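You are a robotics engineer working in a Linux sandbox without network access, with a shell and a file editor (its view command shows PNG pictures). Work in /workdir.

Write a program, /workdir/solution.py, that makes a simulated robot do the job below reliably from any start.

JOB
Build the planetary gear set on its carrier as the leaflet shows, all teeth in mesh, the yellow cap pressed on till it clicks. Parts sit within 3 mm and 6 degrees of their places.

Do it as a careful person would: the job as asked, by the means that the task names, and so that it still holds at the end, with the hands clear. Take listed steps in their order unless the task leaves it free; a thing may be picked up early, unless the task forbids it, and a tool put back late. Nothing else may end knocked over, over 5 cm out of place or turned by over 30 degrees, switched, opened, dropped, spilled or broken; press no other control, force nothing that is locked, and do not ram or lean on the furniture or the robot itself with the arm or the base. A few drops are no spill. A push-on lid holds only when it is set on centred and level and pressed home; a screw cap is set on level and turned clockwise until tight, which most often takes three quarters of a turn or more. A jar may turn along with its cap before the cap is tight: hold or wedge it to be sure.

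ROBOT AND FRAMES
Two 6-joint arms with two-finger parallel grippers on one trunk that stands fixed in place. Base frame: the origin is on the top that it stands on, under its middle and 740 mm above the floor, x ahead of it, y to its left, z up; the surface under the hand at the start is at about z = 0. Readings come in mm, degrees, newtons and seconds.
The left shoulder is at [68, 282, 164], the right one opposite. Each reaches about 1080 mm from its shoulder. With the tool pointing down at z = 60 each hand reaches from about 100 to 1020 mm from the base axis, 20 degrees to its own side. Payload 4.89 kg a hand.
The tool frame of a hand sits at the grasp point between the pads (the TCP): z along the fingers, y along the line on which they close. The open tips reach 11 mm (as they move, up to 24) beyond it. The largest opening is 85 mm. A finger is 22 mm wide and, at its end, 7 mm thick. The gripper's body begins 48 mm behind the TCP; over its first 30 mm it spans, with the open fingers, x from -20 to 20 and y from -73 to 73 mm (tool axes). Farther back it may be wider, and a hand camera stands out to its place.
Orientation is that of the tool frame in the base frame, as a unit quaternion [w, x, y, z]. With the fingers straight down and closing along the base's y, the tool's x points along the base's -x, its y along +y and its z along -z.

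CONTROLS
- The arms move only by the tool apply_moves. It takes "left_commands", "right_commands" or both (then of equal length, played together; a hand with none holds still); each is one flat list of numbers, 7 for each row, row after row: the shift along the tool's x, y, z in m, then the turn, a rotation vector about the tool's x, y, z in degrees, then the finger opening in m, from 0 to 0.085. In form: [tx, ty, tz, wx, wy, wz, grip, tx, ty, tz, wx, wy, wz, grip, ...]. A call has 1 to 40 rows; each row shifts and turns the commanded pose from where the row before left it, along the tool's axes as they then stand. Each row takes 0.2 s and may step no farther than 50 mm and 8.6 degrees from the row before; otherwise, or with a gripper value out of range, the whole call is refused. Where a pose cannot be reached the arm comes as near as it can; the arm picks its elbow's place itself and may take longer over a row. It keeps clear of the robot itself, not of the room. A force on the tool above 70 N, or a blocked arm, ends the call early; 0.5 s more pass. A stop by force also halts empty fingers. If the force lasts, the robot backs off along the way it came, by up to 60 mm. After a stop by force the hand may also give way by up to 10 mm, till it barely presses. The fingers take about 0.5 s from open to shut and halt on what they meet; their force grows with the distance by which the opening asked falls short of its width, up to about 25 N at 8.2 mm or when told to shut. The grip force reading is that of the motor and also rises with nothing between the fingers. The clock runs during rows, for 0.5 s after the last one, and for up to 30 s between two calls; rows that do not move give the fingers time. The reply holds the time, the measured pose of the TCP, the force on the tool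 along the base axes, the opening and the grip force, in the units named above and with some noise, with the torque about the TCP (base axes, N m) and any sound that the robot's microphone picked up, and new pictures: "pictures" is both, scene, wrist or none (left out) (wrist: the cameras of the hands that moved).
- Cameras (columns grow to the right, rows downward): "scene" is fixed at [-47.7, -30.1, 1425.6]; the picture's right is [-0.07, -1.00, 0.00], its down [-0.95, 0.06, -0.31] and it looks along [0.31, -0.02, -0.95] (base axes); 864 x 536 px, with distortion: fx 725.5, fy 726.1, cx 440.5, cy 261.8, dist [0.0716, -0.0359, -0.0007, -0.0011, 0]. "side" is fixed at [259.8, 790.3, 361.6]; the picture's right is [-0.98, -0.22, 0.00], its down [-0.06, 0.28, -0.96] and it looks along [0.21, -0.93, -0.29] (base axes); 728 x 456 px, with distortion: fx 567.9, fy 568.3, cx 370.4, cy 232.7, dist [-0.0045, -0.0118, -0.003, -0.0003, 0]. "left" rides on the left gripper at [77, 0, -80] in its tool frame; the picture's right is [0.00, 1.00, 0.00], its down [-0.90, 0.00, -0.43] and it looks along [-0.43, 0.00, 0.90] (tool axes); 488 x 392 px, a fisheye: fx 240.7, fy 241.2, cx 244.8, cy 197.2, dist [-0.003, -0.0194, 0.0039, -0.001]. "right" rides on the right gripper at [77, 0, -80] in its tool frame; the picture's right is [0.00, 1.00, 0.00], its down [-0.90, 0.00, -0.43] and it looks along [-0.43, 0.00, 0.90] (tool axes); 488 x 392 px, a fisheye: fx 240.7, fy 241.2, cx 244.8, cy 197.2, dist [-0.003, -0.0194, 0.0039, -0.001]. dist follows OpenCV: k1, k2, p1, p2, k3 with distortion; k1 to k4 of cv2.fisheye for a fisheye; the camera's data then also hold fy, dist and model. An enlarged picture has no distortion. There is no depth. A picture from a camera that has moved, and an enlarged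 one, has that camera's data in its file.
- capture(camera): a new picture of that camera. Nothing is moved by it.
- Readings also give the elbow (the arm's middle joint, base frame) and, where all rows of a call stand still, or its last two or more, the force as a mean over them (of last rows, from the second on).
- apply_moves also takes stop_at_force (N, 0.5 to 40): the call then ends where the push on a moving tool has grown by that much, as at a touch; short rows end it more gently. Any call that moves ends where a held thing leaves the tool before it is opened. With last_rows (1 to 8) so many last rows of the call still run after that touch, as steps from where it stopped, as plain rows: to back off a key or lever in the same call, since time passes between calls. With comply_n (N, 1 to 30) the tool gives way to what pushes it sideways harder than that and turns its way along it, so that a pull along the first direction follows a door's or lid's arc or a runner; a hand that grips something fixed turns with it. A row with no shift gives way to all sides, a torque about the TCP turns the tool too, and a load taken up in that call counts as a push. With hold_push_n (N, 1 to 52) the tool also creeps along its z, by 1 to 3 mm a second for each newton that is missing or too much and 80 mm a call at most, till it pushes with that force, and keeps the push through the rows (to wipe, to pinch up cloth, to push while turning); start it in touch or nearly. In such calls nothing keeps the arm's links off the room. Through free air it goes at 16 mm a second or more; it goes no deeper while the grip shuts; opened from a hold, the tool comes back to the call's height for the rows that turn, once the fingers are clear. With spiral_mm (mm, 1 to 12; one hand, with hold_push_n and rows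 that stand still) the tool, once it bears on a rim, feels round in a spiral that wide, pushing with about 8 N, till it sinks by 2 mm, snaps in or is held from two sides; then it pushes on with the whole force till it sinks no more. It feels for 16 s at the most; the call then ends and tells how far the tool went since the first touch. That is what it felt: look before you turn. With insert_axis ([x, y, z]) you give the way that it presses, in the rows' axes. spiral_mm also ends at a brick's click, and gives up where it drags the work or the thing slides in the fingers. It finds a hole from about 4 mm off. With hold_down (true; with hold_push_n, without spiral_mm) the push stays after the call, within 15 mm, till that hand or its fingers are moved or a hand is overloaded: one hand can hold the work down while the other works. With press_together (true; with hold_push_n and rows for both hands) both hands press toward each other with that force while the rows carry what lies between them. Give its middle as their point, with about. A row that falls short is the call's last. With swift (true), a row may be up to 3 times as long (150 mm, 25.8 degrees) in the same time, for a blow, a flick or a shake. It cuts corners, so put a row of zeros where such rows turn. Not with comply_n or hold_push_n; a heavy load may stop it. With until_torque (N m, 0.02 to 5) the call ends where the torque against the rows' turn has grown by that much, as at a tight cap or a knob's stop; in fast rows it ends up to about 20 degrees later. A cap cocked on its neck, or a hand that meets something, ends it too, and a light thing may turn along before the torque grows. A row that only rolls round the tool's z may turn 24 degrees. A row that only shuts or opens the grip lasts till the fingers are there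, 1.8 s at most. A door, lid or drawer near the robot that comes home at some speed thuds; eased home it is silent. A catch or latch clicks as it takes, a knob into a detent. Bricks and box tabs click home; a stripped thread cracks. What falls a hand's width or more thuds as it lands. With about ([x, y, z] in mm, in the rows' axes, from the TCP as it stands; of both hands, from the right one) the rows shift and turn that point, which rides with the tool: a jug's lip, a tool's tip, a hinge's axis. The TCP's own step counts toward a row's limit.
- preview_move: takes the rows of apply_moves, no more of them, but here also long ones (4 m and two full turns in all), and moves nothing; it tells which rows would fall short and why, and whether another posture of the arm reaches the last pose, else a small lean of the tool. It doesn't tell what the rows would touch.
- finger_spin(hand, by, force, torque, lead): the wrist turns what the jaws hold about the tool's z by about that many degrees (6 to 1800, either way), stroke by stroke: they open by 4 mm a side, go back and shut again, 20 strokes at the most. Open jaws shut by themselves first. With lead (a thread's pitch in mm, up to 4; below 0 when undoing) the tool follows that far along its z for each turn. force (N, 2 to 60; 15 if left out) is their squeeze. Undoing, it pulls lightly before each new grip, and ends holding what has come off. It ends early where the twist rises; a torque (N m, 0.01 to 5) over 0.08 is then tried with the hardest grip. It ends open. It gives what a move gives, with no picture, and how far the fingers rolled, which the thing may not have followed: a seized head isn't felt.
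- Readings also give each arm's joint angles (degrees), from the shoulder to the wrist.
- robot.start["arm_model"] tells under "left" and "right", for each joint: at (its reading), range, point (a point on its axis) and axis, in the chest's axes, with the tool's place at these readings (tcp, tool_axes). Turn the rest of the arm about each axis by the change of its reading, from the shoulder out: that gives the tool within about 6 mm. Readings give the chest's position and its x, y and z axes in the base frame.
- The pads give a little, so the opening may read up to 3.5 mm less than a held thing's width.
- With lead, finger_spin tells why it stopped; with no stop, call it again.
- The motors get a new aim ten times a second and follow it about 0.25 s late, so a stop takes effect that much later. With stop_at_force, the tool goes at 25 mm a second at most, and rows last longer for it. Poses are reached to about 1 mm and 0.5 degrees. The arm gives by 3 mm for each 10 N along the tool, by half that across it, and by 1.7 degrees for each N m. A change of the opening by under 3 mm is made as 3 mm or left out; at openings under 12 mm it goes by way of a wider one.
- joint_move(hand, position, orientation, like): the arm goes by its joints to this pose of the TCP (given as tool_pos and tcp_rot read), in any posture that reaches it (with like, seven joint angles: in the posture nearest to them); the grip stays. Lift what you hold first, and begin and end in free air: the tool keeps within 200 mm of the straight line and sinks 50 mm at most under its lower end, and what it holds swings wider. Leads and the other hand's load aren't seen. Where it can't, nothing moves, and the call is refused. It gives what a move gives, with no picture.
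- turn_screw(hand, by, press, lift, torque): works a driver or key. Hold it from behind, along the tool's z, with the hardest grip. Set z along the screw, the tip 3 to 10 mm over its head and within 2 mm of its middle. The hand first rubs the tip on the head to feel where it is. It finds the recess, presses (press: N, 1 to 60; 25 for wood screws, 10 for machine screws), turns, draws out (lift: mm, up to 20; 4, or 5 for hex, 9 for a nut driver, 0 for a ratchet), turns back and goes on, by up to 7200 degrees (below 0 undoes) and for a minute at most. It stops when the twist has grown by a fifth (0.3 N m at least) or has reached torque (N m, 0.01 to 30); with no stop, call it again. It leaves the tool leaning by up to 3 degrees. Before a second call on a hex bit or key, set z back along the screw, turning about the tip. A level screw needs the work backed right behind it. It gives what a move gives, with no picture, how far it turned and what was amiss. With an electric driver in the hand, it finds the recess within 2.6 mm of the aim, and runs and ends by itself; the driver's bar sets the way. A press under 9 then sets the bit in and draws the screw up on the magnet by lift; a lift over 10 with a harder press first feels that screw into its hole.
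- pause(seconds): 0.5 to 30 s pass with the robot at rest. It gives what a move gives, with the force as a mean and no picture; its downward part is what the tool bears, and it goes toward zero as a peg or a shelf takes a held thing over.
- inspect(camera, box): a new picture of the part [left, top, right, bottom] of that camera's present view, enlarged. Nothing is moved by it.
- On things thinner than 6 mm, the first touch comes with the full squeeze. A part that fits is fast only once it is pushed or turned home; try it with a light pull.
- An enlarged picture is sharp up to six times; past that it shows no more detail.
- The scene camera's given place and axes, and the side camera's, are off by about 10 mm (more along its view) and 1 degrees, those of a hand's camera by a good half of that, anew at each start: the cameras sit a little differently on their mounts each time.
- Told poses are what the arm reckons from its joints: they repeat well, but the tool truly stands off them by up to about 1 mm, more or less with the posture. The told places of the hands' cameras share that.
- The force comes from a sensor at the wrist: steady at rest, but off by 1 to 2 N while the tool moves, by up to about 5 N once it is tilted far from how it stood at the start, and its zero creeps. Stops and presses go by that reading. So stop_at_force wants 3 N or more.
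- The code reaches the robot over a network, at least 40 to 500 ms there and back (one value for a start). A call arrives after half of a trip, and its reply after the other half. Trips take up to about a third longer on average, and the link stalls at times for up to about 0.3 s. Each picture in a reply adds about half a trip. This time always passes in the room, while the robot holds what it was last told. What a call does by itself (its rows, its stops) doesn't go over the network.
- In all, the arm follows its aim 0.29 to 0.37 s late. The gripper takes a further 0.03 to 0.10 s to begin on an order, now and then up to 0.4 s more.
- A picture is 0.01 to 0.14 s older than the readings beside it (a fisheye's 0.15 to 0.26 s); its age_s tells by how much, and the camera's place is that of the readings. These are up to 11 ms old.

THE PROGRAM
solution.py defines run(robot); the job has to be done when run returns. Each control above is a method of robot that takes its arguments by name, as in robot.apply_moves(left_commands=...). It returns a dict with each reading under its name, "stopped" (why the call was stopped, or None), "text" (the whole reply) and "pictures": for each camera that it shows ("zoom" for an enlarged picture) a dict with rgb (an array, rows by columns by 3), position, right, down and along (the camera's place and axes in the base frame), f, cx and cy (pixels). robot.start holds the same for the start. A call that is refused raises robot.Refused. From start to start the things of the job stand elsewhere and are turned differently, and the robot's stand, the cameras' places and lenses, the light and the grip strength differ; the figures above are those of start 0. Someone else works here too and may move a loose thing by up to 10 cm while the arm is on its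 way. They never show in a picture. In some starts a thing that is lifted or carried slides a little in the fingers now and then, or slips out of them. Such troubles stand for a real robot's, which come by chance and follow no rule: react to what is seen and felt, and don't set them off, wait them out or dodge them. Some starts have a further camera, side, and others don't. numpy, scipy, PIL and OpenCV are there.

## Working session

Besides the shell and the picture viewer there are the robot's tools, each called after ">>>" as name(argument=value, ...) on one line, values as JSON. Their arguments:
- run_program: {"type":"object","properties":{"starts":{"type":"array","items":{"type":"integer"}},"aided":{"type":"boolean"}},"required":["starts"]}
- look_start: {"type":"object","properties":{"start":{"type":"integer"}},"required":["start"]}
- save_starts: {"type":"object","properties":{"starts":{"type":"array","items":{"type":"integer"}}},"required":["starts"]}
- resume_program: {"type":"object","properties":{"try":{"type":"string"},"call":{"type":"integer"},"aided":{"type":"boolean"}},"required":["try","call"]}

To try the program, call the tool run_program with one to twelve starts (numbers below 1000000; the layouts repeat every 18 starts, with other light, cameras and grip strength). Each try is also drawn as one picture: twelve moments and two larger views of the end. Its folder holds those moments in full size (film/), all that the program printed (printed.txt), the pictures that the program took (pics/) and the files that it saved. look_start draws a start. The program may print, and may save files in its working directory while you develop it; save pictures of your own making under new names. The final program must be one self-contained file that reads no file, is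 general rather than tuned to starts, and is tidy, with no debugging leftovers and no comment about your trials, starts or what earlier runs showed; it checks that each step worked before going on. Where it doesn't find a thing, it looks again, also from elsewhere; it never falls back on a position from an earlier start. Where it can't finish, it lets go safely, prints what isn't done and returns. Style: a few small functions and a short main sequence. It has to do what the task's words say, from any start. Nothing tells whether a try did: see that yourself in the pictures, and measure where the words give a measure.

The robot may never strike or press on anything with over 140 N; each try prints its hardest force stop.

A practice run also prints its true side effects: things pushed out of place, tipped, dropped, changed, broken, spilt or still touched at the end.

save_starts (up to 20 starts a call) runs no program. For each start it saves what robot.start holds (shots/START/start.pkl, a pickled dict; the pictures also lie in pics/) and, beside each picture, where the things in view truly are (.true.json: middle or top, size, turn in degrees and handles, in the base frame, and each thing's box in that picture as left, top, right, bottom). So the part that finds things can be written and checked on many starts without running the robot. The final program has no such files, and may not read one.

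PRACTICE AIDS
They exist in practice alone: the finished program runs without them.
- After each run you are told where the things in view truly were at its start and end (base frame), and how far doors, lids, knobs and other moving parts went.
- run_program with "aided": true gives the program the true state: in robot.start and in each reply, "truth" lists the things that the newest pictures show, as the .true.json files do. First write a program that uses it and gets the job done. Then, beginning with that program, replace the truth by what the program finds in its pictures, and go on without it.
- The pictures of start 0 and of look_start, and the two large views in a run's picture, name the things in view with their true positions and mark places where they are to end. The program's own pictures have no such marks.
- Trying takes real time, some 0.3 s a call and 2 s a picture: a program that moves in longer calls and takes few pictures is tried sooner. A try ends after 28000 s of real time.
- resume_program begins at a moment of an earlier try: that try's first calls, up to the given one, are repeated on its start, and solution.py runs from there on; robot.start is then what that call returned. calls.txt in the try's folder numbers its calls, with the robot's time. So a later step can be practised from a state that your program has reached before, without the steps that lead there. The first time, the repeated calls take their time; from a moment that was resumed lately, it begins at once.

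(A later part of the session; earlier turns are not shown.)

```bash
cd /workdir; cat src/f_cell.py; tail -75 runs/032_start309/log.txt
```

```text
# ---------------------------------------------------------------- keeping track of the work place

COUNTS = {shape: sum(step[0] is shape for step in STEPS) for shape, _, _ in STEPS}
FLAT, FREE = (5, 5, 1, 1, 1, 10), (5, 5, 4, 4, 4, 10)
SURE, LIKELY = 0.5, 0.3


class Cell:
    """Both arms, and all that is known about the things in front of them."""

    def __init__(self, robot):
        self.arms = [Arm(robot, side) for side in ('left', 'right')]
        self.fixtures, self.loose, self.fitted = {}, [], {}
        self.clutter, self.bumps, self.decoys, self.records = np.zeros((1, 3)), [], [], {}

    @property
    def carrier(self):
        return self.fixtures[CARRIER]

    @property
    def built(self):
        return [self.carrier, *self.fitted.values()]

    def things(self, but=None):
        return [t for t in (*self.fixtures.values(), *self.loose, *self.fitted.values()) if t is not but]

    def obstacles(self, but=None):
        return np.vstack([self.clutter, *self.bumps] + [thing.skin for thing in self.things(but)])

    def levels(self, place, reach=8):
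        """The heights at which something could rest within reach of a place."""
        beyond = abs(carry(inv(self.fixtures[BOARD].pose), place)[:2]) - BOARD.edges[:, :2].max(axis=0)
        tops = [12.0 * (beyond < side * reach).all() for side in (-1, 1)]
        skin = np.vstack([thing.skin for thing in self.built])
        heights = skin[norm(skin[:, :2] - place[:2], axis=1) < reach, 2]
        return np.unique(np.r_[tops, 7 * np.round((heights + 1) / 7) - 1].round())

    def withdraw(self, but=None):
        """Takes the hands up and out of the way; tells whether they are there."""
        away = [arm for arm in self.arms if arm is not but and norm(arm.aim - arm.rest) > 10]
        return all([arm.travel(arm.rest, self.obstacles()) for arm in away])

    def reaches(self, arm, *poses):
        self.withdraw(arm)
        return arm.reaches(*poses)

    def can_work(self, arm, tool):
        """Whether a hand can get to a pose and away from it, along the tool and straight up, with some to spare."""
        return self.reaches(arm, tool @ shift(z=-70), tool @ shift(z=5), shift(z=60) @ tool)

    def go(self, arm, goal):
        """Moves an empty hand to a pose, with the other hand out of its way."""
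        if not (self.withdraw(arm) and arm.travel(goal, self.obstacles())):
            raise Trouble('a hand was held up on its way')

    def look(self, arm, place, radius, but=None):
        return arm.look(place, radius, [t for t in self.things(but) if norm(t.middle - place) < 90 and t.shape.drums])

    def has_room(self, arm, pose):
        """Whether the open hand can be at a pose, well clear of everything."""
        hand, obstacles = Gripper(pose, 85), self.obstacles()
        return (arm.can_take(pose) and hand.lowest() > 20 and hand.room(obstacles, ahead=12) > 8
                and arm.wrist_room(pose, obstacles) > 10 and self.reaches(arm, pose))

    def overlook(self, place, distance, radius, arms=None):
        """A list with a picture of the surroundings of a place from high above, if a hand gets there."""
        for lean in (0, 15, 30, 45):
            for arm in sorted(arms or self.arms, key=lambda arm: norm(arm.base - place[:2])):
                pose = arm.viewpoint(arm.facing(place, 0) @ turn(Y, lean), place, distance, aside=0.15 * distance)
                if self.has_room(arm, pose):
                    arm.grip = 85.0
                    self.go(arm, pose)
                    return [self.look(arm, place, radius) if radius < 120 else arm.look(place, radius)]
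        return []

    def sweep(self, spread=0):
        """Pictures of the whole bench."""
        places = [(470 + spread, 440 + spread), (460 + spread, 130 - spread),
                  (150 - spread, 110 + spread), (180, 380 + spread)]
        return [picture for arm in self.arms for x, y in places
                for picture in self.overlook(np.array([x, np.copysign(y, arm.base[1]), 0.0]), 420, 200, [arm])]

    def review(self):
        """Takes the recorded pictures anew and compares them with the old ones."""
        for before in self.records.values():
            arm, pose, place, radius = before.source
            arm.grip = 85.0
            self.go(arm, pose)
            view = arm.look(place, radius, self.built)
            view.compare(before, place, carry(self.fixtures[BOARD].pose, SOCKETS))
            shot('review', view); shot('before', before)  #dev
            yield view

    def is_free(self, shape, place, spread=0.0):
        """Whether a part could have its middle at a place: on the bench, and not in the robot or in another thing."""
        x, y, _ = carry(inv(self.fixtures[LEAFLET].pose), place)
        others = [t for t in self.loose if (t.shape is RING) == (shape is RING)]
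        others += [t for t in self.fitted.values() if (t.shape.hue, t.shape.period) == (shape.hue, shape.period)]
        return not (x > 0 and abs(y) < 240 or place[0] < -60 or abs(place[1]) > 700 or norm(place[:2]) < 70
                    or any(norm(place[:2] - arm.base) < 110 for arm in self.arms)
                    or norm(self.clutter - place * (1, 1, 0), axis=1).min() < 12
                    or any(norm((t.middle - place)[:2]) < 9 + spread * max(t.shape.size, shape.size) for t in others))

    def is_possible(self, shape, pose):
        """Whether a part could be at a pose without reaching into the bench or into what has been built."""
        skin = carry(pose, shape.skin[::3])
        return (self.is_free(shape, carry(pose, shape.middle)) and skin[:, 2].min() > -4 and
                sum(t.shape.contains(*carry(inv(t.pose), skin).T).mean() for t in self.built) < 0.2)

    def trust(self, place):
        """A weight that falls each time that something at this place has turned out not to be the part."""
        return 0.7 ** sum(norm((decoy - place)[:2]) < 20 for decoy in self.decoys)

    def missing(self, shape):
        return COUNTS[shape] - sum(thing.shape is shape for thing in self.things())

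    def candidates(self, views, shapes):
        """(score, shape, pose) of all that resembles a missing, upright part of these kinds; the clearest first."""
        def clearness(score, shape, pose):
            rivals = [other[0] for other in found if other[1] is not shape and norm((other[2] - pose)[:2, 3]) < 12]
            return score + min(0.15, score - max(rivals, default=0))

        found = [(score, shape, pose) for view in views for shape in shapes if self.missing(shape)
                 for score, pose in sightings(view, shape, self.levels)
                 if score > 0.2 and self.is_possible(shape, pose)]
        return sorted(found, key=lambda sighting: -clearness(*sighting))

    def adopt(self, candidates, least):
        for score, shape, pose in candidates:
            if score > least and self.missing(shape) and self.is_free(shape, carry(pose, shape.middle), 0.35):
                log('adopt', shape.name, '%.2f' % score, desc(pose))  #dev
                self.loose.append(Thing(shape, pose))

    def free_spot(self, near):
        """A place on the bare bench, with room all round it, that is easy to reach."""
        obstacles = self.obstacles()[::3, :2]
        places = grid((250, -330, 0), 280 * X, 660 * Y, 20)
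        room = np.array([norm(obstacles - place[:2], axis=1).min() for place in places])
        reach = np.min([norm(places[:, :2] - arm.base, axis=1) for arm in self.arms], axis=0)
        merit = np.minimum(room, 100) - 0.1 * norm(places - near, axis=1) - np.maximum(0, 330 - reach)
        return places[np.argmax(merit)]


def adjust(views, mount, carrier, heights):
    """Improves on a camera's mount and on the carrier's pose; gives both, and how many of the pictures agree."""
    def mounted(view, mount):
        return View(view.rgb, view.pose @ mount, view.f, view.centre)

    def unpack(values):
        return shift(*values[:3]) @ turn(values[3:6]) @ mount, nudge(carrier, np.r_[values[6:9], 0, 0, values[9]])

    def errors(values):
        trial, pose = unpack(values)
        misses = [mounted(view, trial).project(carry(pose, points)) - pixels for view, points, pixels in marks]
        return np.r_[np.vstack(misses).ravel(), 3 * pose[2, 3]]

    fits = [best(refind([seen], CARRIER, shift(z=z) @ carrier, 25, (9, 9, 9, 3, 3, 3)) for z in heights)
            for seen in [mounted(view, mount) for view in views]]
    least = min(0.9 * best(fits)[0], sorted(score for score, _ in fits)[-4])
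    marks = [(view, *mounted(view, mount).outline(CARRIER, pose)[:2])
             for view, (score, pose) in zip(views, fits) if score >= least]
    solution = least_squares(errors, least_squares(errors, np.zeros(10), loss='soft_l1').x, loss='cauchy')
    log('cal', np.array([s for s, _ in fits]), 'rms %.2f median %.2f' % (solution.fun.std(), np.median(abs(solution.fun))), unpack(solution.x)[0][:3, 3], spin_of(unpack(solution.x)[0]), desc(unpack(solution.x)[1]))  #dev
    return *unpack(solution.x), sum(score > LIKELY for score, _ in fits)


def calibrate(cell, arm):
    """Finds how the hand's camera sits on its mount, and where the carrier is for this arm, from six sides."""
    carrier, views = cell.carrier, []
    for heading, lean, roll, distance in ((0, 0, 0, 240), (-80, 10, 0, 215), (-40, -10, 15, 215),
                                          (0, 22, 0, 205), (40, 0, -15, 215), (80, -10, 0, 240)):
        pose = arm.facing(carrier.middle, heading) @ turn(X, roll) @ turn(Y, lean)
        cell.go(arm, arm.viewpoint(pose, carrier.middle, distance, 55))
        views.append(arm.look(carrier.middle, 105))
    for heights in (range(-27, 28, 6), (-4, 0, 4)):
        arm.mount, carrier.pose, agreeing = adjust(views, arm.mount, carrier.pose, heights)
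    if agreeing < 4:
        raise Trouble(f'the {arm.side} camera does not show the carrier well')
    arm.carrier, cell.records[CARRIER] = carrier.pose, arm.look(carrier.middle, 78)


def find_fixtures(cell, views):
    """Takes note of the carrier, of the board with the pins, and of the leaflet that stands behind them."""
    flats = [view.plan(0.4) for view in views]
    for shape in (CARRIER, BOARD, LEAFLET):
        found = [(score, pose) for view in views for score, pose in sightings(view, shape) if score > 0.22]
        if shape is LEAFLET:
            found = [(score, pose @ shift(y=y)) for score, pose in found for y in range(-240, 241, 20)
                     if 70 < (pose - cell.carrier.pose)[0, 3] < 400]
        votes = [(sum(max(0, slide([flat], shape, pose, 15)[0] - 0.1) for flat in flats), pose) for _, pose in found]
        score, pose = best([(0, None), *votes])
        log('fixture', shape.name, '%.2f' % score, desc(pose), len(found))  #dev
        if score < 0.3:
            return
        cell.fixtures[shape] = Thing(shape, pose)


def distinct(hints):
    """The places of (score, place) pairs, the best first, without those next to a better one."""
    places = []
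    for _, place in sorted(hints, key=lambda hint: -hint[0]):
        if all(norm((place - other)[:2]) > 25 for other in places):
            places.append(place)
    return places


def survey(cell):
    """Finds the carrier, the board and the leaflet, calibrates both cameras and finds the parts."""
    views = []
    for spread in (0, 70, -50):
        if len(cell.fixtures) < 3:
            views += cell.sweep(spread)
            find_fixtures(cell, views)
    if len(cell.fixtures) < 3:
        raise Trouble('did not find the carrier, the board with the pins and the leaflet')
    for arm in cell.arms[::-1]:
        calibrate(cell, arm)
    for view in views:
        view.pose = view.pose @ view.source[0].mount
    for shape in (BOARD, LEAFLET):
        thing = cell.fixtures[shape]
        thing.pose = best(refind([view], shape, thing.pose, 20, (9, 9, 0.1, 0.1, 0.1, 2)) for view in views)[1]
        log('fixture', shape.name, desc(thing.pose))  #dev
    cell.loose = [Thing(PIN, cell.fixtures[BOARD].pose @ shift(x, y, 3)) for x, y in PIN_HOLES]
    candidates = cell.candidates(views, COUNTS)
    cell.adopt(candidates, SURE)
    taken = np.vstack([bins(view, cell.things()) for view in views])
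    taken = taken[taken[:, 0] > cell.carrier.pose[0, 3] + 80]
    cell.clutter = np.vstack([WALL + cell.fixtures[LEAFLET].pose[0, 3] * X] + [taken + z * Z for z in (0, 30, 60, 90)])
    log('bins', len(taken), taken.min(axis=0, initial=9999), taken.max(axis=0, initial=-9999))  #dev
    cell.adopt(candidates, 0.35)
    for v in views: shot('sweep', v, [(t.shape, t.pose) for t in cell.things()])  #dev
    for shape in COUNTS:
        while cell.missing(shape):
            part = search(cell, shape, views) or search(cell, shape, cell.sweep(70)) or last_search(cell, shape)
            cell.loose.append(part)
    cell.records.update(enumerate(views))


def study(cell, shape, place, possible):
    """Finds out from two sides how a part lies near a place; gives a score and the pose."""
    radius, found = shape.size + 40, [(0, None)]
    for first in cell.overlook(place, max(200, 2.6 * radius), radius):
        arm = first.source[0]
        poses = [arm.aim @ shift(*aside) for aside in (70 * Y, -70 * Y, 70 * X, -70 * X)]
        cell.go(arm, next((pose for pose in poses if cell.has_room(arm, pose)), arm.aim))
        views = [first, cell.look(arm, place, radius)]
        found += any_way(views, shape, place, cell.levels(place, shape.size), possible)
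        s, p = best(found); log('study', shape.name, place, '%.2f' % s, desc(p) if s else ''); [shot('study', v, [(shape, p)] if s else []) for v in views]  #dev
    return best(found)


def pick_out(cell, shape, hints, allowed, least=0.2):
    """Studies the best of some (score, place) hints; gives a part of this kind in an allowed pose, or None."""
    places = distinct([(score * cell.trust(place), place) for score, place in hints
                       if cell.is_free(shape, place, 0.25)])
    log('hints', [p.round() for p in places[:6]])  #dev
    found = [(least, None)]
    for place in places[:6]:
        score, pose = study(cell, shape, place, lambda pose: allowed(pose) and cell.is_possible(shape, pose))
        if score:
            found.append((score * cell.trust(carry(pose, shape.middle)) ** 0.5, Thing(shape, pose, least=0.55 * score)))
        if best(found)[0] > 0.34:
            break
        cell.decoys.append(place)
    return best(found)[1]


def likenesses(cell, shape, views, allowed):
    """(score, place) of what looks like an upright part of this kind in an allowed pose."""
    return [(score, carry(pose, shape.middle)) for score, _, pose in cell.candidates(views, [shape]) if allowed(pose)]


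def search(cell, shape, views):
    """Finds a part of this kind that lies on the bench, starting from pictures of that; or gives None."""
    def on_bench(pose):
        return carry(pose, shape.skin)[:, 2].min() < 17

    hints = [patch for view in views for patch in patches(view, shape.hue, cell.things()) if shape is not RING]
    return pick_out(cell, shape, hints + likenesses(cell, shape, views, on_bench), on_bench)


def last_search(cell, shape):
    part = search(cell, shape, cell.sweep(-50))
    if not part:
        raise Trouble(f'found no {shape.name}')
    return part


def news(cell, views):
    """(score, place) of whatever has turned up on the bench or on the carrier, which the first picture shows."""
    heights = range(38, min(100, 39 + 6 * len(cell.fitted)), 8)
    above = carry(cell.carrier.pose, np.vstack([grid((-70, -70, z), 140 * X, 140 * Y, 4) for z in heights]))
    places = np.vstack([grid((-60, -700, 11), 850 * X, 1400 * Y, 4), above[freshness(views[:1], above) > 0]])
    return [(value, place) for value, place in zip(freshness(views, places), places) if value > 0.2]


def recover(cell, part):
    """Finds a lost part: where it lay at first, by what has changed since then, or by a new search."""
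    def is_new(pose):
        return freshness(views, carry(pose, shape.skin[::9])).mean() > 0.22

    def is_at_origin(pose):
        return norm(carry(pose, shape.middle) - origin.middle) < 25

    shape, origin, views = part.shape, Thing(part.shape, part.origin), list(cell.review())
    moved = np.nanmean(np.concatenate([[1], *[view.sample(view.changed, origin.skin) for view in views]])) > 0.35
    log('origin changed', moved, 'trust %.2f' % cell.trust(origin.middle))  #dev
    hints = news(cell, views) + likenesses(cell, shape, views, is_new)
    found = (not moved and pick_out(cell, shape, [(1, origin.middle)], is_at_origin, least=0.3)
             or pick_out(cell, shape, hints, is_new) or search(cell, shape, cell.sweep(70))
             or pick_out(cell, shape, hints, is_new) or last_search(cell, shape))
    part.pose, part.least = found.pose, found.least


   r t1011 [385.2 100.1  79.6] miss [ 0.45  0.04  1.81  0.21  0.09 -0.11] F [-0.4  0.8  0.3] M [-0.11, -0.06, 0.03] open 67.6 0.1  
   r t1012 [383.9 100.7  93.3] miss [-0.85  0.64  0.51  0.21  0.09  0.4 ] F [-0.5  0.4 -0.1] M [-0.06, -0.07, 0.01] open 67.6 0.1  
   r t1014 [384.3 100.8 143.5] miss [-0.45  0.74  0.71 -0.03  0.36  0.4 ] F [-0.8  0.4 -0.1] M [-0.06, -0.11, 0.0] open 67.6 0.1  
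   r t1016 [389.1 105.5 170.2] miss [-0.56  0.41  0.36 -0.03  0.36  0.42] F [-0.4  0.5 -0.2] M [-0.08, -0.06, 0.02] open 85.1 0.0  
   r t1020 [380.7 106.4 170.1] miss [ 0.21  0.6   0.26 -0.04  0.16  0.03] F [-0.3  0.9  0.1] M [-0.12, -0.04, 0.02] open 85.1 0.0  
SEAT carrier plate 0.88 [-0.16 -0.2   0.31] tilt 0.3 yaw -0.1
   shot p112_seat 
   shot p113_seat 
STEP 15 call 490 time 1020.2 cpu 185
   r t1028 [ 461.4 -419.9  339.3] miss [ 1.5   0.2  -0.7   0.11 -0.23  0.34] F [-0.4  1.1  0.5] M [-0.16, -0.04, 0.02] open 85.1 0.0  
PLAN bearing [330.57 315.16  12.  ] tilt 0.0 yaw 0.0 | left [330.57 315.16  38.4 ] tilt 0.0 yaw -10.0 
   l t1032 [391.2 304.3 123.1] miss [-0.86 -0.42 -0.51  0.02  0.23 -0.1 ] F [-0.4  0.4  1. ] M [-0.07, -0.05, 0.01] open 85.1 0.0  
seen 0.98 [331.77 315.62  11.91] tilt 0.2 yaw 0.0
   shot p114_bearing 
   l t1035 [331.4 315.5 103.8] miss [-0.37 -0.12  0.49  0.01  0.11  0.09] F [-0.5  0.4  0.5] M [-0.08, -0.08, 0.02] open 85.1 0.1  
seen 0.93 [331.86 315.29  10.89] tilt 0.7 yaw 0.0
   shot p115_bearing 
   l t1038 [331.5 314.7  55.7] miss [-0.36 -0.59  0.11 -0.02 -0.23  0.19] F [-0.2  0.6  0.6] M [-0.11, -0.02, 0.01] open 42.8 0.1  
   l t1040 [332.1 315.2  37.1] miss [ 0.24 -0.09 -0.19 -0.02 -0.23  0.08] F [-0.1  0.3  0.6] M [-0.07, -0.01, 0.03] open 42.8 0.1  
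   l t1042 [332.3 315.2  37.3] miss [ 0.44 -0.09  0.01 -0.1   0.24  0.08] F [-0.2  0.4  1. ] M [-0.08, -0.09, 0.01] open 34.8 41.3  
   l t1044 [331.9 315.1  56.8] miss [-0.4  -0.1  -0.5   0.01  0.11 -0.  ] F [-0.3  0.6 -0.5] M [-0.11, -0.04, 0.0] open 34.8 40.6  
   l t1048 [383.6 100.1 142.3] miss [ 0.05  0.29  0.2  -0.12  0.16  0.01] F [0.  0.7 0.3] M [-0.11, 0.01, 0.01] open 34.8 40.8  
held 0.92 moved [-0.06 -0.82 -0.28] turned [-0.7  -0.13  0.02]
   shot p116_held 
   l t1050 [383.4 100.  116.6] miss [ 0.3   0.42 -0.5  -0.12  0.16  0.01] F [-0.1  0.1  0.7] M [-0.05, -0.02, 0.02] open 34.8 40.4  
   l t1054 [383.1 100.4  90. ] miss [-0.45  0.59  0.9  -0.02  0.12  0.01] F [-0.3  0.9  1.2] M [-0.09, -0.05, 0.02] open 34.8 41.0 stopped in row 11 (left hand): the force on the tool changed by as much as was asked; the commanded pose now lies on the row's line, as far along as the tool got 
  height -1.1 [-0.73  0.25]
   l t1056 [383.1 100.4  90. ] miss [ 0.  0.  0. -0. -0.  0.] F [-0.3  0.7  0.9] M [-0.11, -0.04, 0.03] open 42.8 0.0  
   l t1057 [383.  100.2 105.6] miss [-0.08 -0.24  0.6  -0.    0.    0.  ] F [ 0.1  0.5 -0.2] M [-0.09, 0.01, -0.02] open 42.8 0.1  
   l t1059 [383.  100.1 155.3] miss [-0.02 -0.47  0.3   0.    0.    0.  ] F [-0.1  0.3  0. ] M [-0.05, -0.02, -0.01] open 42.8 0.1  
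   l t1061 [389.8  95.4 170.1] miss [ 0.45 -0.27  0.15 -0.15 -0.07  0.02] F [-0.1  0.6  0.1] M [-0.11, -0.01, -0.02] open 85.1 0.1  
   l t1065 [380.7  93.  170.2] miss [-0.06 -0.08  0.25 -0.25 -0.03 -0.01] F [0.2 0.7 1. ] M [-0.11, 0.04, 0.01] open 85.1 0.1  
SEAT bearing 0.88 [-0.77 -0.44 -0.27] tilt 1.4 yaw -0.0
   shot p117_seat 
   shot p118_seat 
STEP 16 call 515 time 1065.3 cpu 186
   l t1073 [460.1 419.6 340.2] miss [ 0.2  -0.3   0.2   0.23  0.11  0.11] F [-0.1  0.4  0.4] M [-0.09, -0.03, 0.0] open 85.1 0.0  
PLAN cap [265.2   -6.63   0.  ] tilt 0.0 yaw 0.0 | right [265.2   -6.63  26.98] tilt 0.0 yaw 60.0 
   r t1079 [295.6  47.9 109.6] miss [-0.53  0.18  0.42  0.02 -0.26 -0.1 ] F [-0.2  0.7  0.4] M [-0.11, -0.03, 0.03] open 85.1 0.0  
seen 0.99 [267.85  -7.18  -0.36] tilt 0.2 yaw 0.0
   shot p119_cap 
   r t1082 [268.4  -7.5  91.3] miss [ 0.55 -0.32 -0.32 -0.02  0.26  0.29] F [-0.5  0.8  0.7] M [-0.12, -0.07, 0.02] open 85.1 0.0  
seen 0.92 [267.77  -6.97  -0.56] tilt 1.0 yaw 0.0
   shot p120_cap 
   r t1085 [267.6  -7.   52.1] miss [-0.17 -0.03 -0.38  0.04  0.16  0.12] F [-0.5  0.5  0.3] M [-0.07, -0.07, 0.02] open 28.3 0.0  
   r t1087 [267.8  -6.7  26.2] miss [ 0.03  0.27 -0.28  0.04  0.16  0.12] F [-0.2  0.9  0.8] M [-0.13, -0.03, 0.05] open 28.3 0.0  
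   r t1089 [267.7  -6.7  26.2] miss [-0.07  0.27 -0.28  0.09 -0.35  0.12] F [-0.3  0.9  0.7] M [-0.14, -0.04, 0.04] open 19.9 40.6  
   r t1090 [267.7  -6.8  45.9] miss [ 0.  -0.1 -0.3 -0.   0.   0. ] F [-0.7  0.8 -0.2] M [-0.13, -0.09, 0.01] open 19.9 41.1  
   r t1094 [384.7  99.3 142.8] miss [-0.06 -0.39 -0.1  -0.26 -0.03 -0.04] F [-0.4  0.2  0.1] M [-0.03, -0.06, 0.03] open 19.9 40.3  
held 0.79 moved [-0.19  0.09  0.07] turned [ 0.24  0.33 -0.01]
   shot p121_held 
   r t1097 [383.2 100.4 120.2] miss [ 0.13  0.44  2.3   0.44 -0.27 -0.04] F [0.7 0.  4.9] M [-0.11, -0.16, 0.02] open 19.9 41.1  
   r t1099 [384.2 100.  110.4] miss [-0.56  0.31  3.5   0.41 -0.01 -0.04] F [-0.3  0.8  1.6] M [-0.11, -0.04, 0.03] open 19.9 40.7 stopped in row 5 (right hand): the force on the tool changed by as much as was asked; the commanded pose now lies on the row's line, as far along as the tool got 
held 0.75 moved [-0.19  0.09 -0.22] turned [ 0.21  0.37 -0.01]
   shot p122_held 
  height 1.5 [-0.56  0.51]
   r t1106 [384.6 100.4 110.3] miss [-0.16  0.71 -0.1  -0.04 -0.16 -0.1 ] F [-1.   1.2  3.4] M [-0.09, -0.05, 0.02] open 19.9 40.8  
  height 1.4 [-0.09  0.7 ]
   r t1108 [384.8 100.  109. ] miss [ 0.2 -0.4 -1.3  0.   0.   0. ] F [-0.4  0.8  0.6] M [-0.12, -0.07, 0.03] open 27.9 0.1  ['heard: snap']
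   r t1109 [384.5 100.  123.9] miss [-0.1 -0.4 -1.4  0.   0.   0. ] F [-0.4  0.7  0.3] M [-0.12, -0.07, 0.0] open 27.9 0.0  
   r t1111 [385.   99.7 174.2] miss [ 0.4 -0.7 -1.1  0.   0.   0. ] F [-0.4  0.6  0.2] M [-0.1, -0.05, 0.01] open 27.9 0.0  
   r t1113 [387.9 105.7 168.6] miss [ 0.39 -0.75 -1.24 -0.    0.    0.05] F [-0.1  0.7  0.6] M [-0.1, -0.02, 0.03] open 85.1 0.0  
   r t1118 [392.   97.9 169.4] miss [-0.09 -0.58 -0.44  0.1  -0.12  0.2 ] F [-0.4  0.7  0.3] M [-0.1, -0.04, 0.01] open 85.1 0.2  
SEAT cap 0.77 [0.22 0.7  0.73] tilt 0.2 yaw 0.0
   shot p123_seat 
   shot p124_seat 
STEP 17 call 542 time 1117.5 cpu 187
   r t1122 [384.9 100.1 147.5] miss [ 0.12 -0.08 -0.7   0.1   0.06  0.14] F [-0.3  0.4  0.7] M [-0.07, -0.05, 0.04] open 0.0 33.2  
   r t1126 [385.3 100.6 125.7] miss [ 0.52  0.42 17.5   0.1   0.06 -0.02] F [-1.   0.1  3.3] M [-0.12, -0.03, 0.03] open 0.0 31.1 stopped in row 14 (right hand): the force on the tool changed by as much as was asked; the commanded pose now lies on the row's line, as far along as the tool got 
PRESS 25 2.5 True
   r t1127 [384.5 100.1 147.9] miss [-0.28 -0.08 -0.3   0.1   0.06 -0.02] F [-0.4  1.  -0.1] M [-0.15, -0.06, 0.0] open 0.0 32.2  
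   r t1131 [384.7 100.  125.6] miss [-0.08 -0.18 17.4   0.27 -0.25  0.14] F [-1.3 -0.1  4.2] M [-0.16, -0.04, 0.02] open 0.0 31.2 stopped in row 15 (right hand): the force on the tool changed by as much as was asked; the commanded pose now lies on the row's line, as far along as the tool got 
PRESS 40 2.4 True
   r t1133 [384.6 100.2 148.1] miss [-0.18  0.02 -0.1  -0.16  0.04  0.14] F [-0.3  0.6  0.1] M [-0.09, -0.05, 0.01] open 0.0 32.8  
   r t1138 [ 459.  -420.   339.9] miss [-0.9   0.1  -0.1  -0.23  0.11 -0.23] F [-0.4  1.   0.8] M [-0.13, -0.05, 0.01] open 0.0 33.0  
```

```bash
cd /workdir; cat src/a_geometry.py src/b_shapes.py
```

```text
"""Builds the planetary gear set of the leaflet on its carrier.

Every part is found by fitting a model of its edges to the pictures, is measured again in the
fingers, lowered into its place by feel and then checked. Lengths are in mm, angles in degrees,
and a pose is a 4 x 4 matrix in the base frame.
"""
import heapq
import re
from functools import cached_property
from itertools import chain, islice, product

import cv2
import numpy as np
from numpy.linalg import inv, norm
from scipy.optimize import least_squares
from scipy.spatial.distance import cdist
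from scipy.spatial.transform import Rotation

X, Y, Z = np.eye(3)


# ---------------------------------------------------------------- poses

def shift(x=0.0, y=0.0, z=0.0):
    pose = np.eye(4)
    pose[:3, 3] = x, y, z
    return pose


def turn(axis, degrees=1.0):
    pose = np.eye(4)
    pose[:3, :3] = Rotation.from_rotvec(np.multiply(axis, degrees), degrees=True).as_matrix()
    return pose


def carry(pose, points):
    return points @ pose[:3, :3].T + pose[:3, 3]


def spin_of(pose):
    return Rotation.from_matrix(pose[:3, :3]).as_rotvec(degrees=True)


def tilt_of(pose):
    return np.degrees(np.arccos(np.clip(pose[2, 2], -1, 1)))


def bearing_of(vector):
    return np.degrees(np.arctan2(vector[1], vector[0]))


def wrap(angle, period=360.0):
    return (angle + period / 2) % period - period / 2


def nudge(pose, step):
    """The pose, shifted by step[:3] and turned about its own origin by step[3:] (outer axes)."""
    return shift(*pose[:3, 3] + step[:3]) @ turn(step[3:]) @ shift(*-pose[:3, 3]) @ pose


def upright(pose):
    """The pose with its tilt taken out."""
    axis = np.cross(pose[:3, 2], Z)
    return nudge(pose, np.r_[0, 0, 0, axis / (norm(axis) + 1e-12) * tilt_of(pose)])


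# ---------------------------------------------------------------- models of the things

SIGHT_STEPS = np.geomspace(0.7, 90, 22)
# Colours: the hue, how far it may be off, and the least saturation.
ORANGE, YELLOW, RED = (32, 22, 0.4), (53, 17, 0.45), (-3, 19, 0.27)
BLUE, PALE_BLUE, GAUDY = (219, 19, 0.34), (219, 19, 0.2), (0, 999, 0.62)


def circle(r, z, x=0.0, y=0.0):
    """Edge points of a circle, as rows of place and direction."""
    a = np.linspace(0, 2 * np.pi, int(np.clip(3 * r, 20, 96)), endpoint=False)
    return np.c_[x + r * np.cos(a), y + r * np.sin(a), z + 0 * a, -np.sin(a), np.cos(a), 0 * a]


def line(*corners, step=2.5):
    """Edge points along straight lines from corner to corner."""
    rows = []
    for a, b in zip(np.array(corners[:-1], float), np.array(corners[1:], float)):
        count = max(1, round(norm(b - a) / step))
        points = a + np.outer(np.arange(count) + 0.5, (b - a) / count)
        rows.append(np.hstack([points, 0 * points + (b - a) / norm(b - a)]))
    return np.vstack(rows)


def around(count, *edges):
    """The edges, repeated evenly round the z axis."""
    rows = np.vstack(edges)
    turns = [turn(Z, 360 * k / count) for k in range(count)]
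    return np.vstack([np.c_[carry(t, rows[:, :3]), carry(t, rows[:, 3:])] for t in turns])


def toothing(count, root, tip, low, high):
    """What shows of a gear's teeth: their ends from below, their tips from the side, their ridges from above."""
    ends = [((root, 1.8, low), (tip, 0.7, low)), ((tip, 0.6, low + 1), (tip, 0.6, high - 1)),
            ((root, 0.6, high), (tip, 0.25, high))]
    return [around(count, *[line(*np.array(pair) * (1, s, 1), step=step) for s in (-1, 1)])
            for pair, step in zip(ends, (1.3, 3, 1.3))]


def grid(corner, one, other, step):
    """Points all over the parallelogram that two sides span from a corner."""
    a, b = (np.linspace(0, 1, int(norm(side) / step) + 2) for side in (one, other))
    return (corner + a[:, None, None] * one + b[:, None] * other).reshape(-1, 3)


class Shape:
    """A thing in its own frame, with z along its axis and the origin in its foot.

    drums: (bore radius, outer radius, from z, to z) of the round bodies that it consists of
    edges: what a camera sees of it, besides the drums' outlines and its teeth
    body: further points of its surface
    hue, paint: the range of its colour, and points at which that shows
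    grips: (width, z to which the fingers may reach, z of the free end) of the stretches by which it may be taken
    wall: how far from the axis these lie
    side: the tilt of the axis when it lies on its side
    period: the turn about its axis after which it looks the same, None for a round thing
    """

    def __init__(self, name, drums, edges, teeth=(), body=(), hue=None, paint=None,
                 grips=(), wall=0, side=None, period=None):
        self.name, self.drums, self.edges, self.teeth = name, drums, np.vstack(edges), teeth
        self.hue, self.paint, self.grips, self.wall, self.side, self.period = hue, paint, grips, wall, side, period
        walls = [circle(r, z) for _, r, low, high in drums for z in np.linspace(low, high, int((high - low) / 4) + 2)]
        self.skin = np.vstack([rows[:, :3] for rows in (self.edges, *teeth, *walls, *body)])
        self.height = self.edges[:, 2].max()
        self.middle = Z * self.height / 2
        self.size = norm((self.skin if drums else self.edges[:, :3]) - self.middle, axis=1).max()

    def reverse(self, pose):
        """The pose, turned end for end."""
        return pose @ shift(z=self.height) @ turn(X, 180)

    def teeth_from(self, eye):
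        return self.teeth[np.digitize((eye[2] - self.teeth[1][:, 2].mean()) / (norm(eye[:2]) + 1e-9), (-0.75, 0.75))]

    def seen_from(self, eye, teeth):
        """The edge points that an eye at this place in the thing's frame can see."""
        rows = [self.edges] + ([self.teeth_from(eye)] if teeth and self.teeth else [])
        for _, r, low, high in self.drums:
            if norm(eye[:2]) > max(2 * r, abs(eye[2]) / 4) and high - low > 4:
                for side in (-1, 1):
                    a = np.arctan2(eye[1], eye[0]) + side * np.arccos(r / norm(eye[:2]))
                    rows.append(line(*[(r * np.cos(a), r * np.sin(a), z) for z in (low, high)]))
        rows = np.vstack(rows)
        return rows[~self.hides(rows[:, :3], eye)]

    def contains(self, x, y, z):
        r, inside = np.sqrt(x * x + y * y), np.zeros(z.shape, bool)
        for bore, outer, low, high in self.drums:
            inside |= (r > 1.02 * bore) & (r < outer - 0.15) & (z > low + 0.1) & (z < high - 0.1)
        return inside

    def hides(self, points, eye):
        """Which of the points lie behind the thing's body."""
        rays = (eye - points) / norm(eye - points, axis=1, keepdims=True)
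        return self.contains(*points.T[:, None] + rays.T[:, None] * SIGHT_STEPS[:, None]).any(axis=0)


PITCH = 40
WALL = grid((195, -900, 0), 1800 * Y, 700 * Z, 30)  # behind the foot of the leaflet
PIN_HOLES = [(62, y) for y in (-81, -27, 27, 81)]
SOCKETS = np.vstack([circle(r, 12, x, y) for _, y in PIN_HOLES for x, r in ((62, 2), (0, 3), (0, 9))])[:, :3]
SLOPE = np.array([0.53, 0, 0.85])
HALF_ARM = [(17.5, 15, 6), (44, 12.6, 6), (49.5, 10, 6), (52, 4.5, 6)]

CARRIER = Shape('carrier', [(7.25, 57.1, 30, 34), (0, 68, 6, 30)],
                [circle(7.25, 34), circle(57.1, 34), circle(67.2, 30),
                 around(4, circle(6.15, 34, PITCH), circle(4.7, 6.7, 63, 63), line((70, -66, 6), (70, 66, 6), step=8))],
                body=[grid((-70, -70, 6), 140 * X, 140 * Y, 6), *[circle(r, 34) for r in range(12, 57, 6)]],
                hue=PALE_BLUE, paint=around(4, line((54, 66, 6), (66, 54, 6))), period=90)
BOARD = Shape('board', [],
              [line((102, 113, 12), (-102, 113, 12), (-102, -113, 12), (102, -113, 12), (102, 113, 12), step=5),
               circle(7, 12, -68, 69), *[circle(12.3, 12, 0, y) for _, y in PIN_HOLES],
               *[circle(5.7, 12, *xy) for xy in PIN_HOLES]],
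              body=[grid((-102, -113, 12), 204 * X, 226 * Y, 4), *[circle(4, 21, 0, y) for _, y in PIN_HOLES]])
LEAFLET = Shape('leaflet', [], [line(210 * Y + 60 * SLOPE, 210 * Y, -210 * Y, -210 * Y + 60 * SLOPE, step=3)],
                body=[grid(-220 * Y, 440 * Y, 305 * SLOPE, 9),
                      *[grid(220 * s * Y, 305 * SLOPE, 30 * X, 12) for s in (-1, 1)],
                      *[grid(220 * s * Y, 190 * X, 5 * Z, 12) for s in (-1, 1)]])
PIN = Shape('pin', [(0, 5, 1.3, 44.7)], [circle(3.7, 46), circle(5, 44.7), circle(3.7, 0), circle(5, 1.3)],
            grips=[(10, 21.5, 45)], side=90)
BUSH = Shape('bush', [(5.3, 11, 0, 3), (5.3, 7.6, 3, 23.6)],
             [circle(5.3, 24.5), circle(6.7, 24.5), circle(7.6, 23.6), circle(11, 3), circle(11, 0), circle(5.6, 0)],
             hue=ORANGE, paint=np.vstack([circle(9.3, 1.5), circle(6.5, 22)]),
             grips=[(15.2, 3.5, 23.6), (22, 18.5, 0)], side=99)
RING = Shape('ring gear', [(63.1, 68.2, 0, 17)], [circle(68.2, 17), circle(63.1, 17), circle(68.2, 0)],
             teeth=toothing(48, 62.6, 58.4, 0, 17), grips=[(10.5, -0.2, 17)], wall=63, period=7.5)
PLANET = Shape('planet gear', [(7.85, 16.8, 0, 14), (7.85, 13, 14, 21)],
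               [circle(9, 22), circle(7.85, 21), circle(12.5, 22), circle(13, 14), circle(16.8, 14),
                circle(16.8, 0), circle(9, 0)], teeth=toothing(16, 17.3, 21.9, 0, 14),
               grips=[(26, 14, 21.5), (43, -4, 13), (43, 18, 0)], side=90, period=22.5)
SUN = Shape('sun gear', [(0, 6, 1, 10), (0, 11.4, 10, 13), (0, 16.8, 13, 27),
                         (0, 11, 27, 34), (0, 8.3, 34, 57), (0, 7, 57, 71)],
            [circle(7, 71), circle(11, 34), circle(11, 27), circle(16.8, 27), circle(16.8, 13),
             circle(11.4, 10), circle(5.2, 0)],
            teeth=toothing(16, 17.3, 21.9, 13, 27), grips=[(16.6, 37.3, 57)], side=109, period=22.5)
PLATE = Shape('carrier plate', [],
              [circle(9.9, 6),
               around(4, circle(6.4, 6, PITCH), line(*HALF_ARM, *[(x, -y, z) for x, y, z in HALF_ARM[::-1]]))],
              body=[around(4, line((0, 0, 0), (50, 0, 0)))], hue=BLUE, paint=around(4, line((13, 0, 6), (31, 0, 6))),
              grips=[(59.5, -0.5, 6)], period=90)
BEARING = Shape('bearing', [(8.5, 17.5, 0.6, 9.4)],
                [circle(9.1, 10), circle(16.8, 10), circle(10.9, 9.8), circle(15.1, 9.8), circle(17.5, 0.6)],
                hue=RED, paint=circle(13, 9.8), grips=[(35, -0.5, 10)])
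CAP = Shape('cap', [(7.3, 10.1, 0, 16.1), (0, 7.6, 7, 16.1)],
            [circle(9, 17), circle(10.1, 16.1), circle(10.1, 14), circle(10.1, 0.2), circle(7.3, 0)],
            hue=YELLOW, paint=np.vstack([circle(8.7, 2), circle(8.2, 14)]),
            grips=[(20.2, 1.3, 16), (20.2, 16, 0)], side=90)

# The leaflet's steps: the part, its place on the carrier, and how high over that it first meets the others.
ON_PINS = [(PITCH, 0), (0, PITCH), (-PITCH, 0), (0, -PITCH)]
STEPS = [*[(PIN, shift(x, y, 23), 11) for x, y in ON_PINS], *[(BUSH, shift(x, y, 34), 35) for x, y in ON_PINS],
         (RING, shift(z=30), 8), *[(PLANET, shift(x, y, 37), 32) for x, y in ON_PINS], (SUN, shift(z=24), 14),
         (PLATE, shift(z=59), 37), (BEARING, shift(z=65), 31), (CAP, shift(z=82.5), 14)]


class Thing:
    """A thing of the job, where it was first and last seen, and the score that it takes to recognise it there."""

    def __init__(self, shape, pose, least=None):
        self.shape, self.pose, self.origin = shape, pose, pose
        self.least = least or {PIN: 0.47, RING: 0.47, BEARING: 0.72}.get(shape, 0.62)

    @property
    def middle(self):
        return carry(self.pose, self.shape.middle)

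    @property
    def skin(self):
        return carry(self.pose, self.shape.skin)

    def hides(self, points, eye):
        return self.shape.hides(carry(inv(self.pose), points), carry(inv(self.pose), eye))
```

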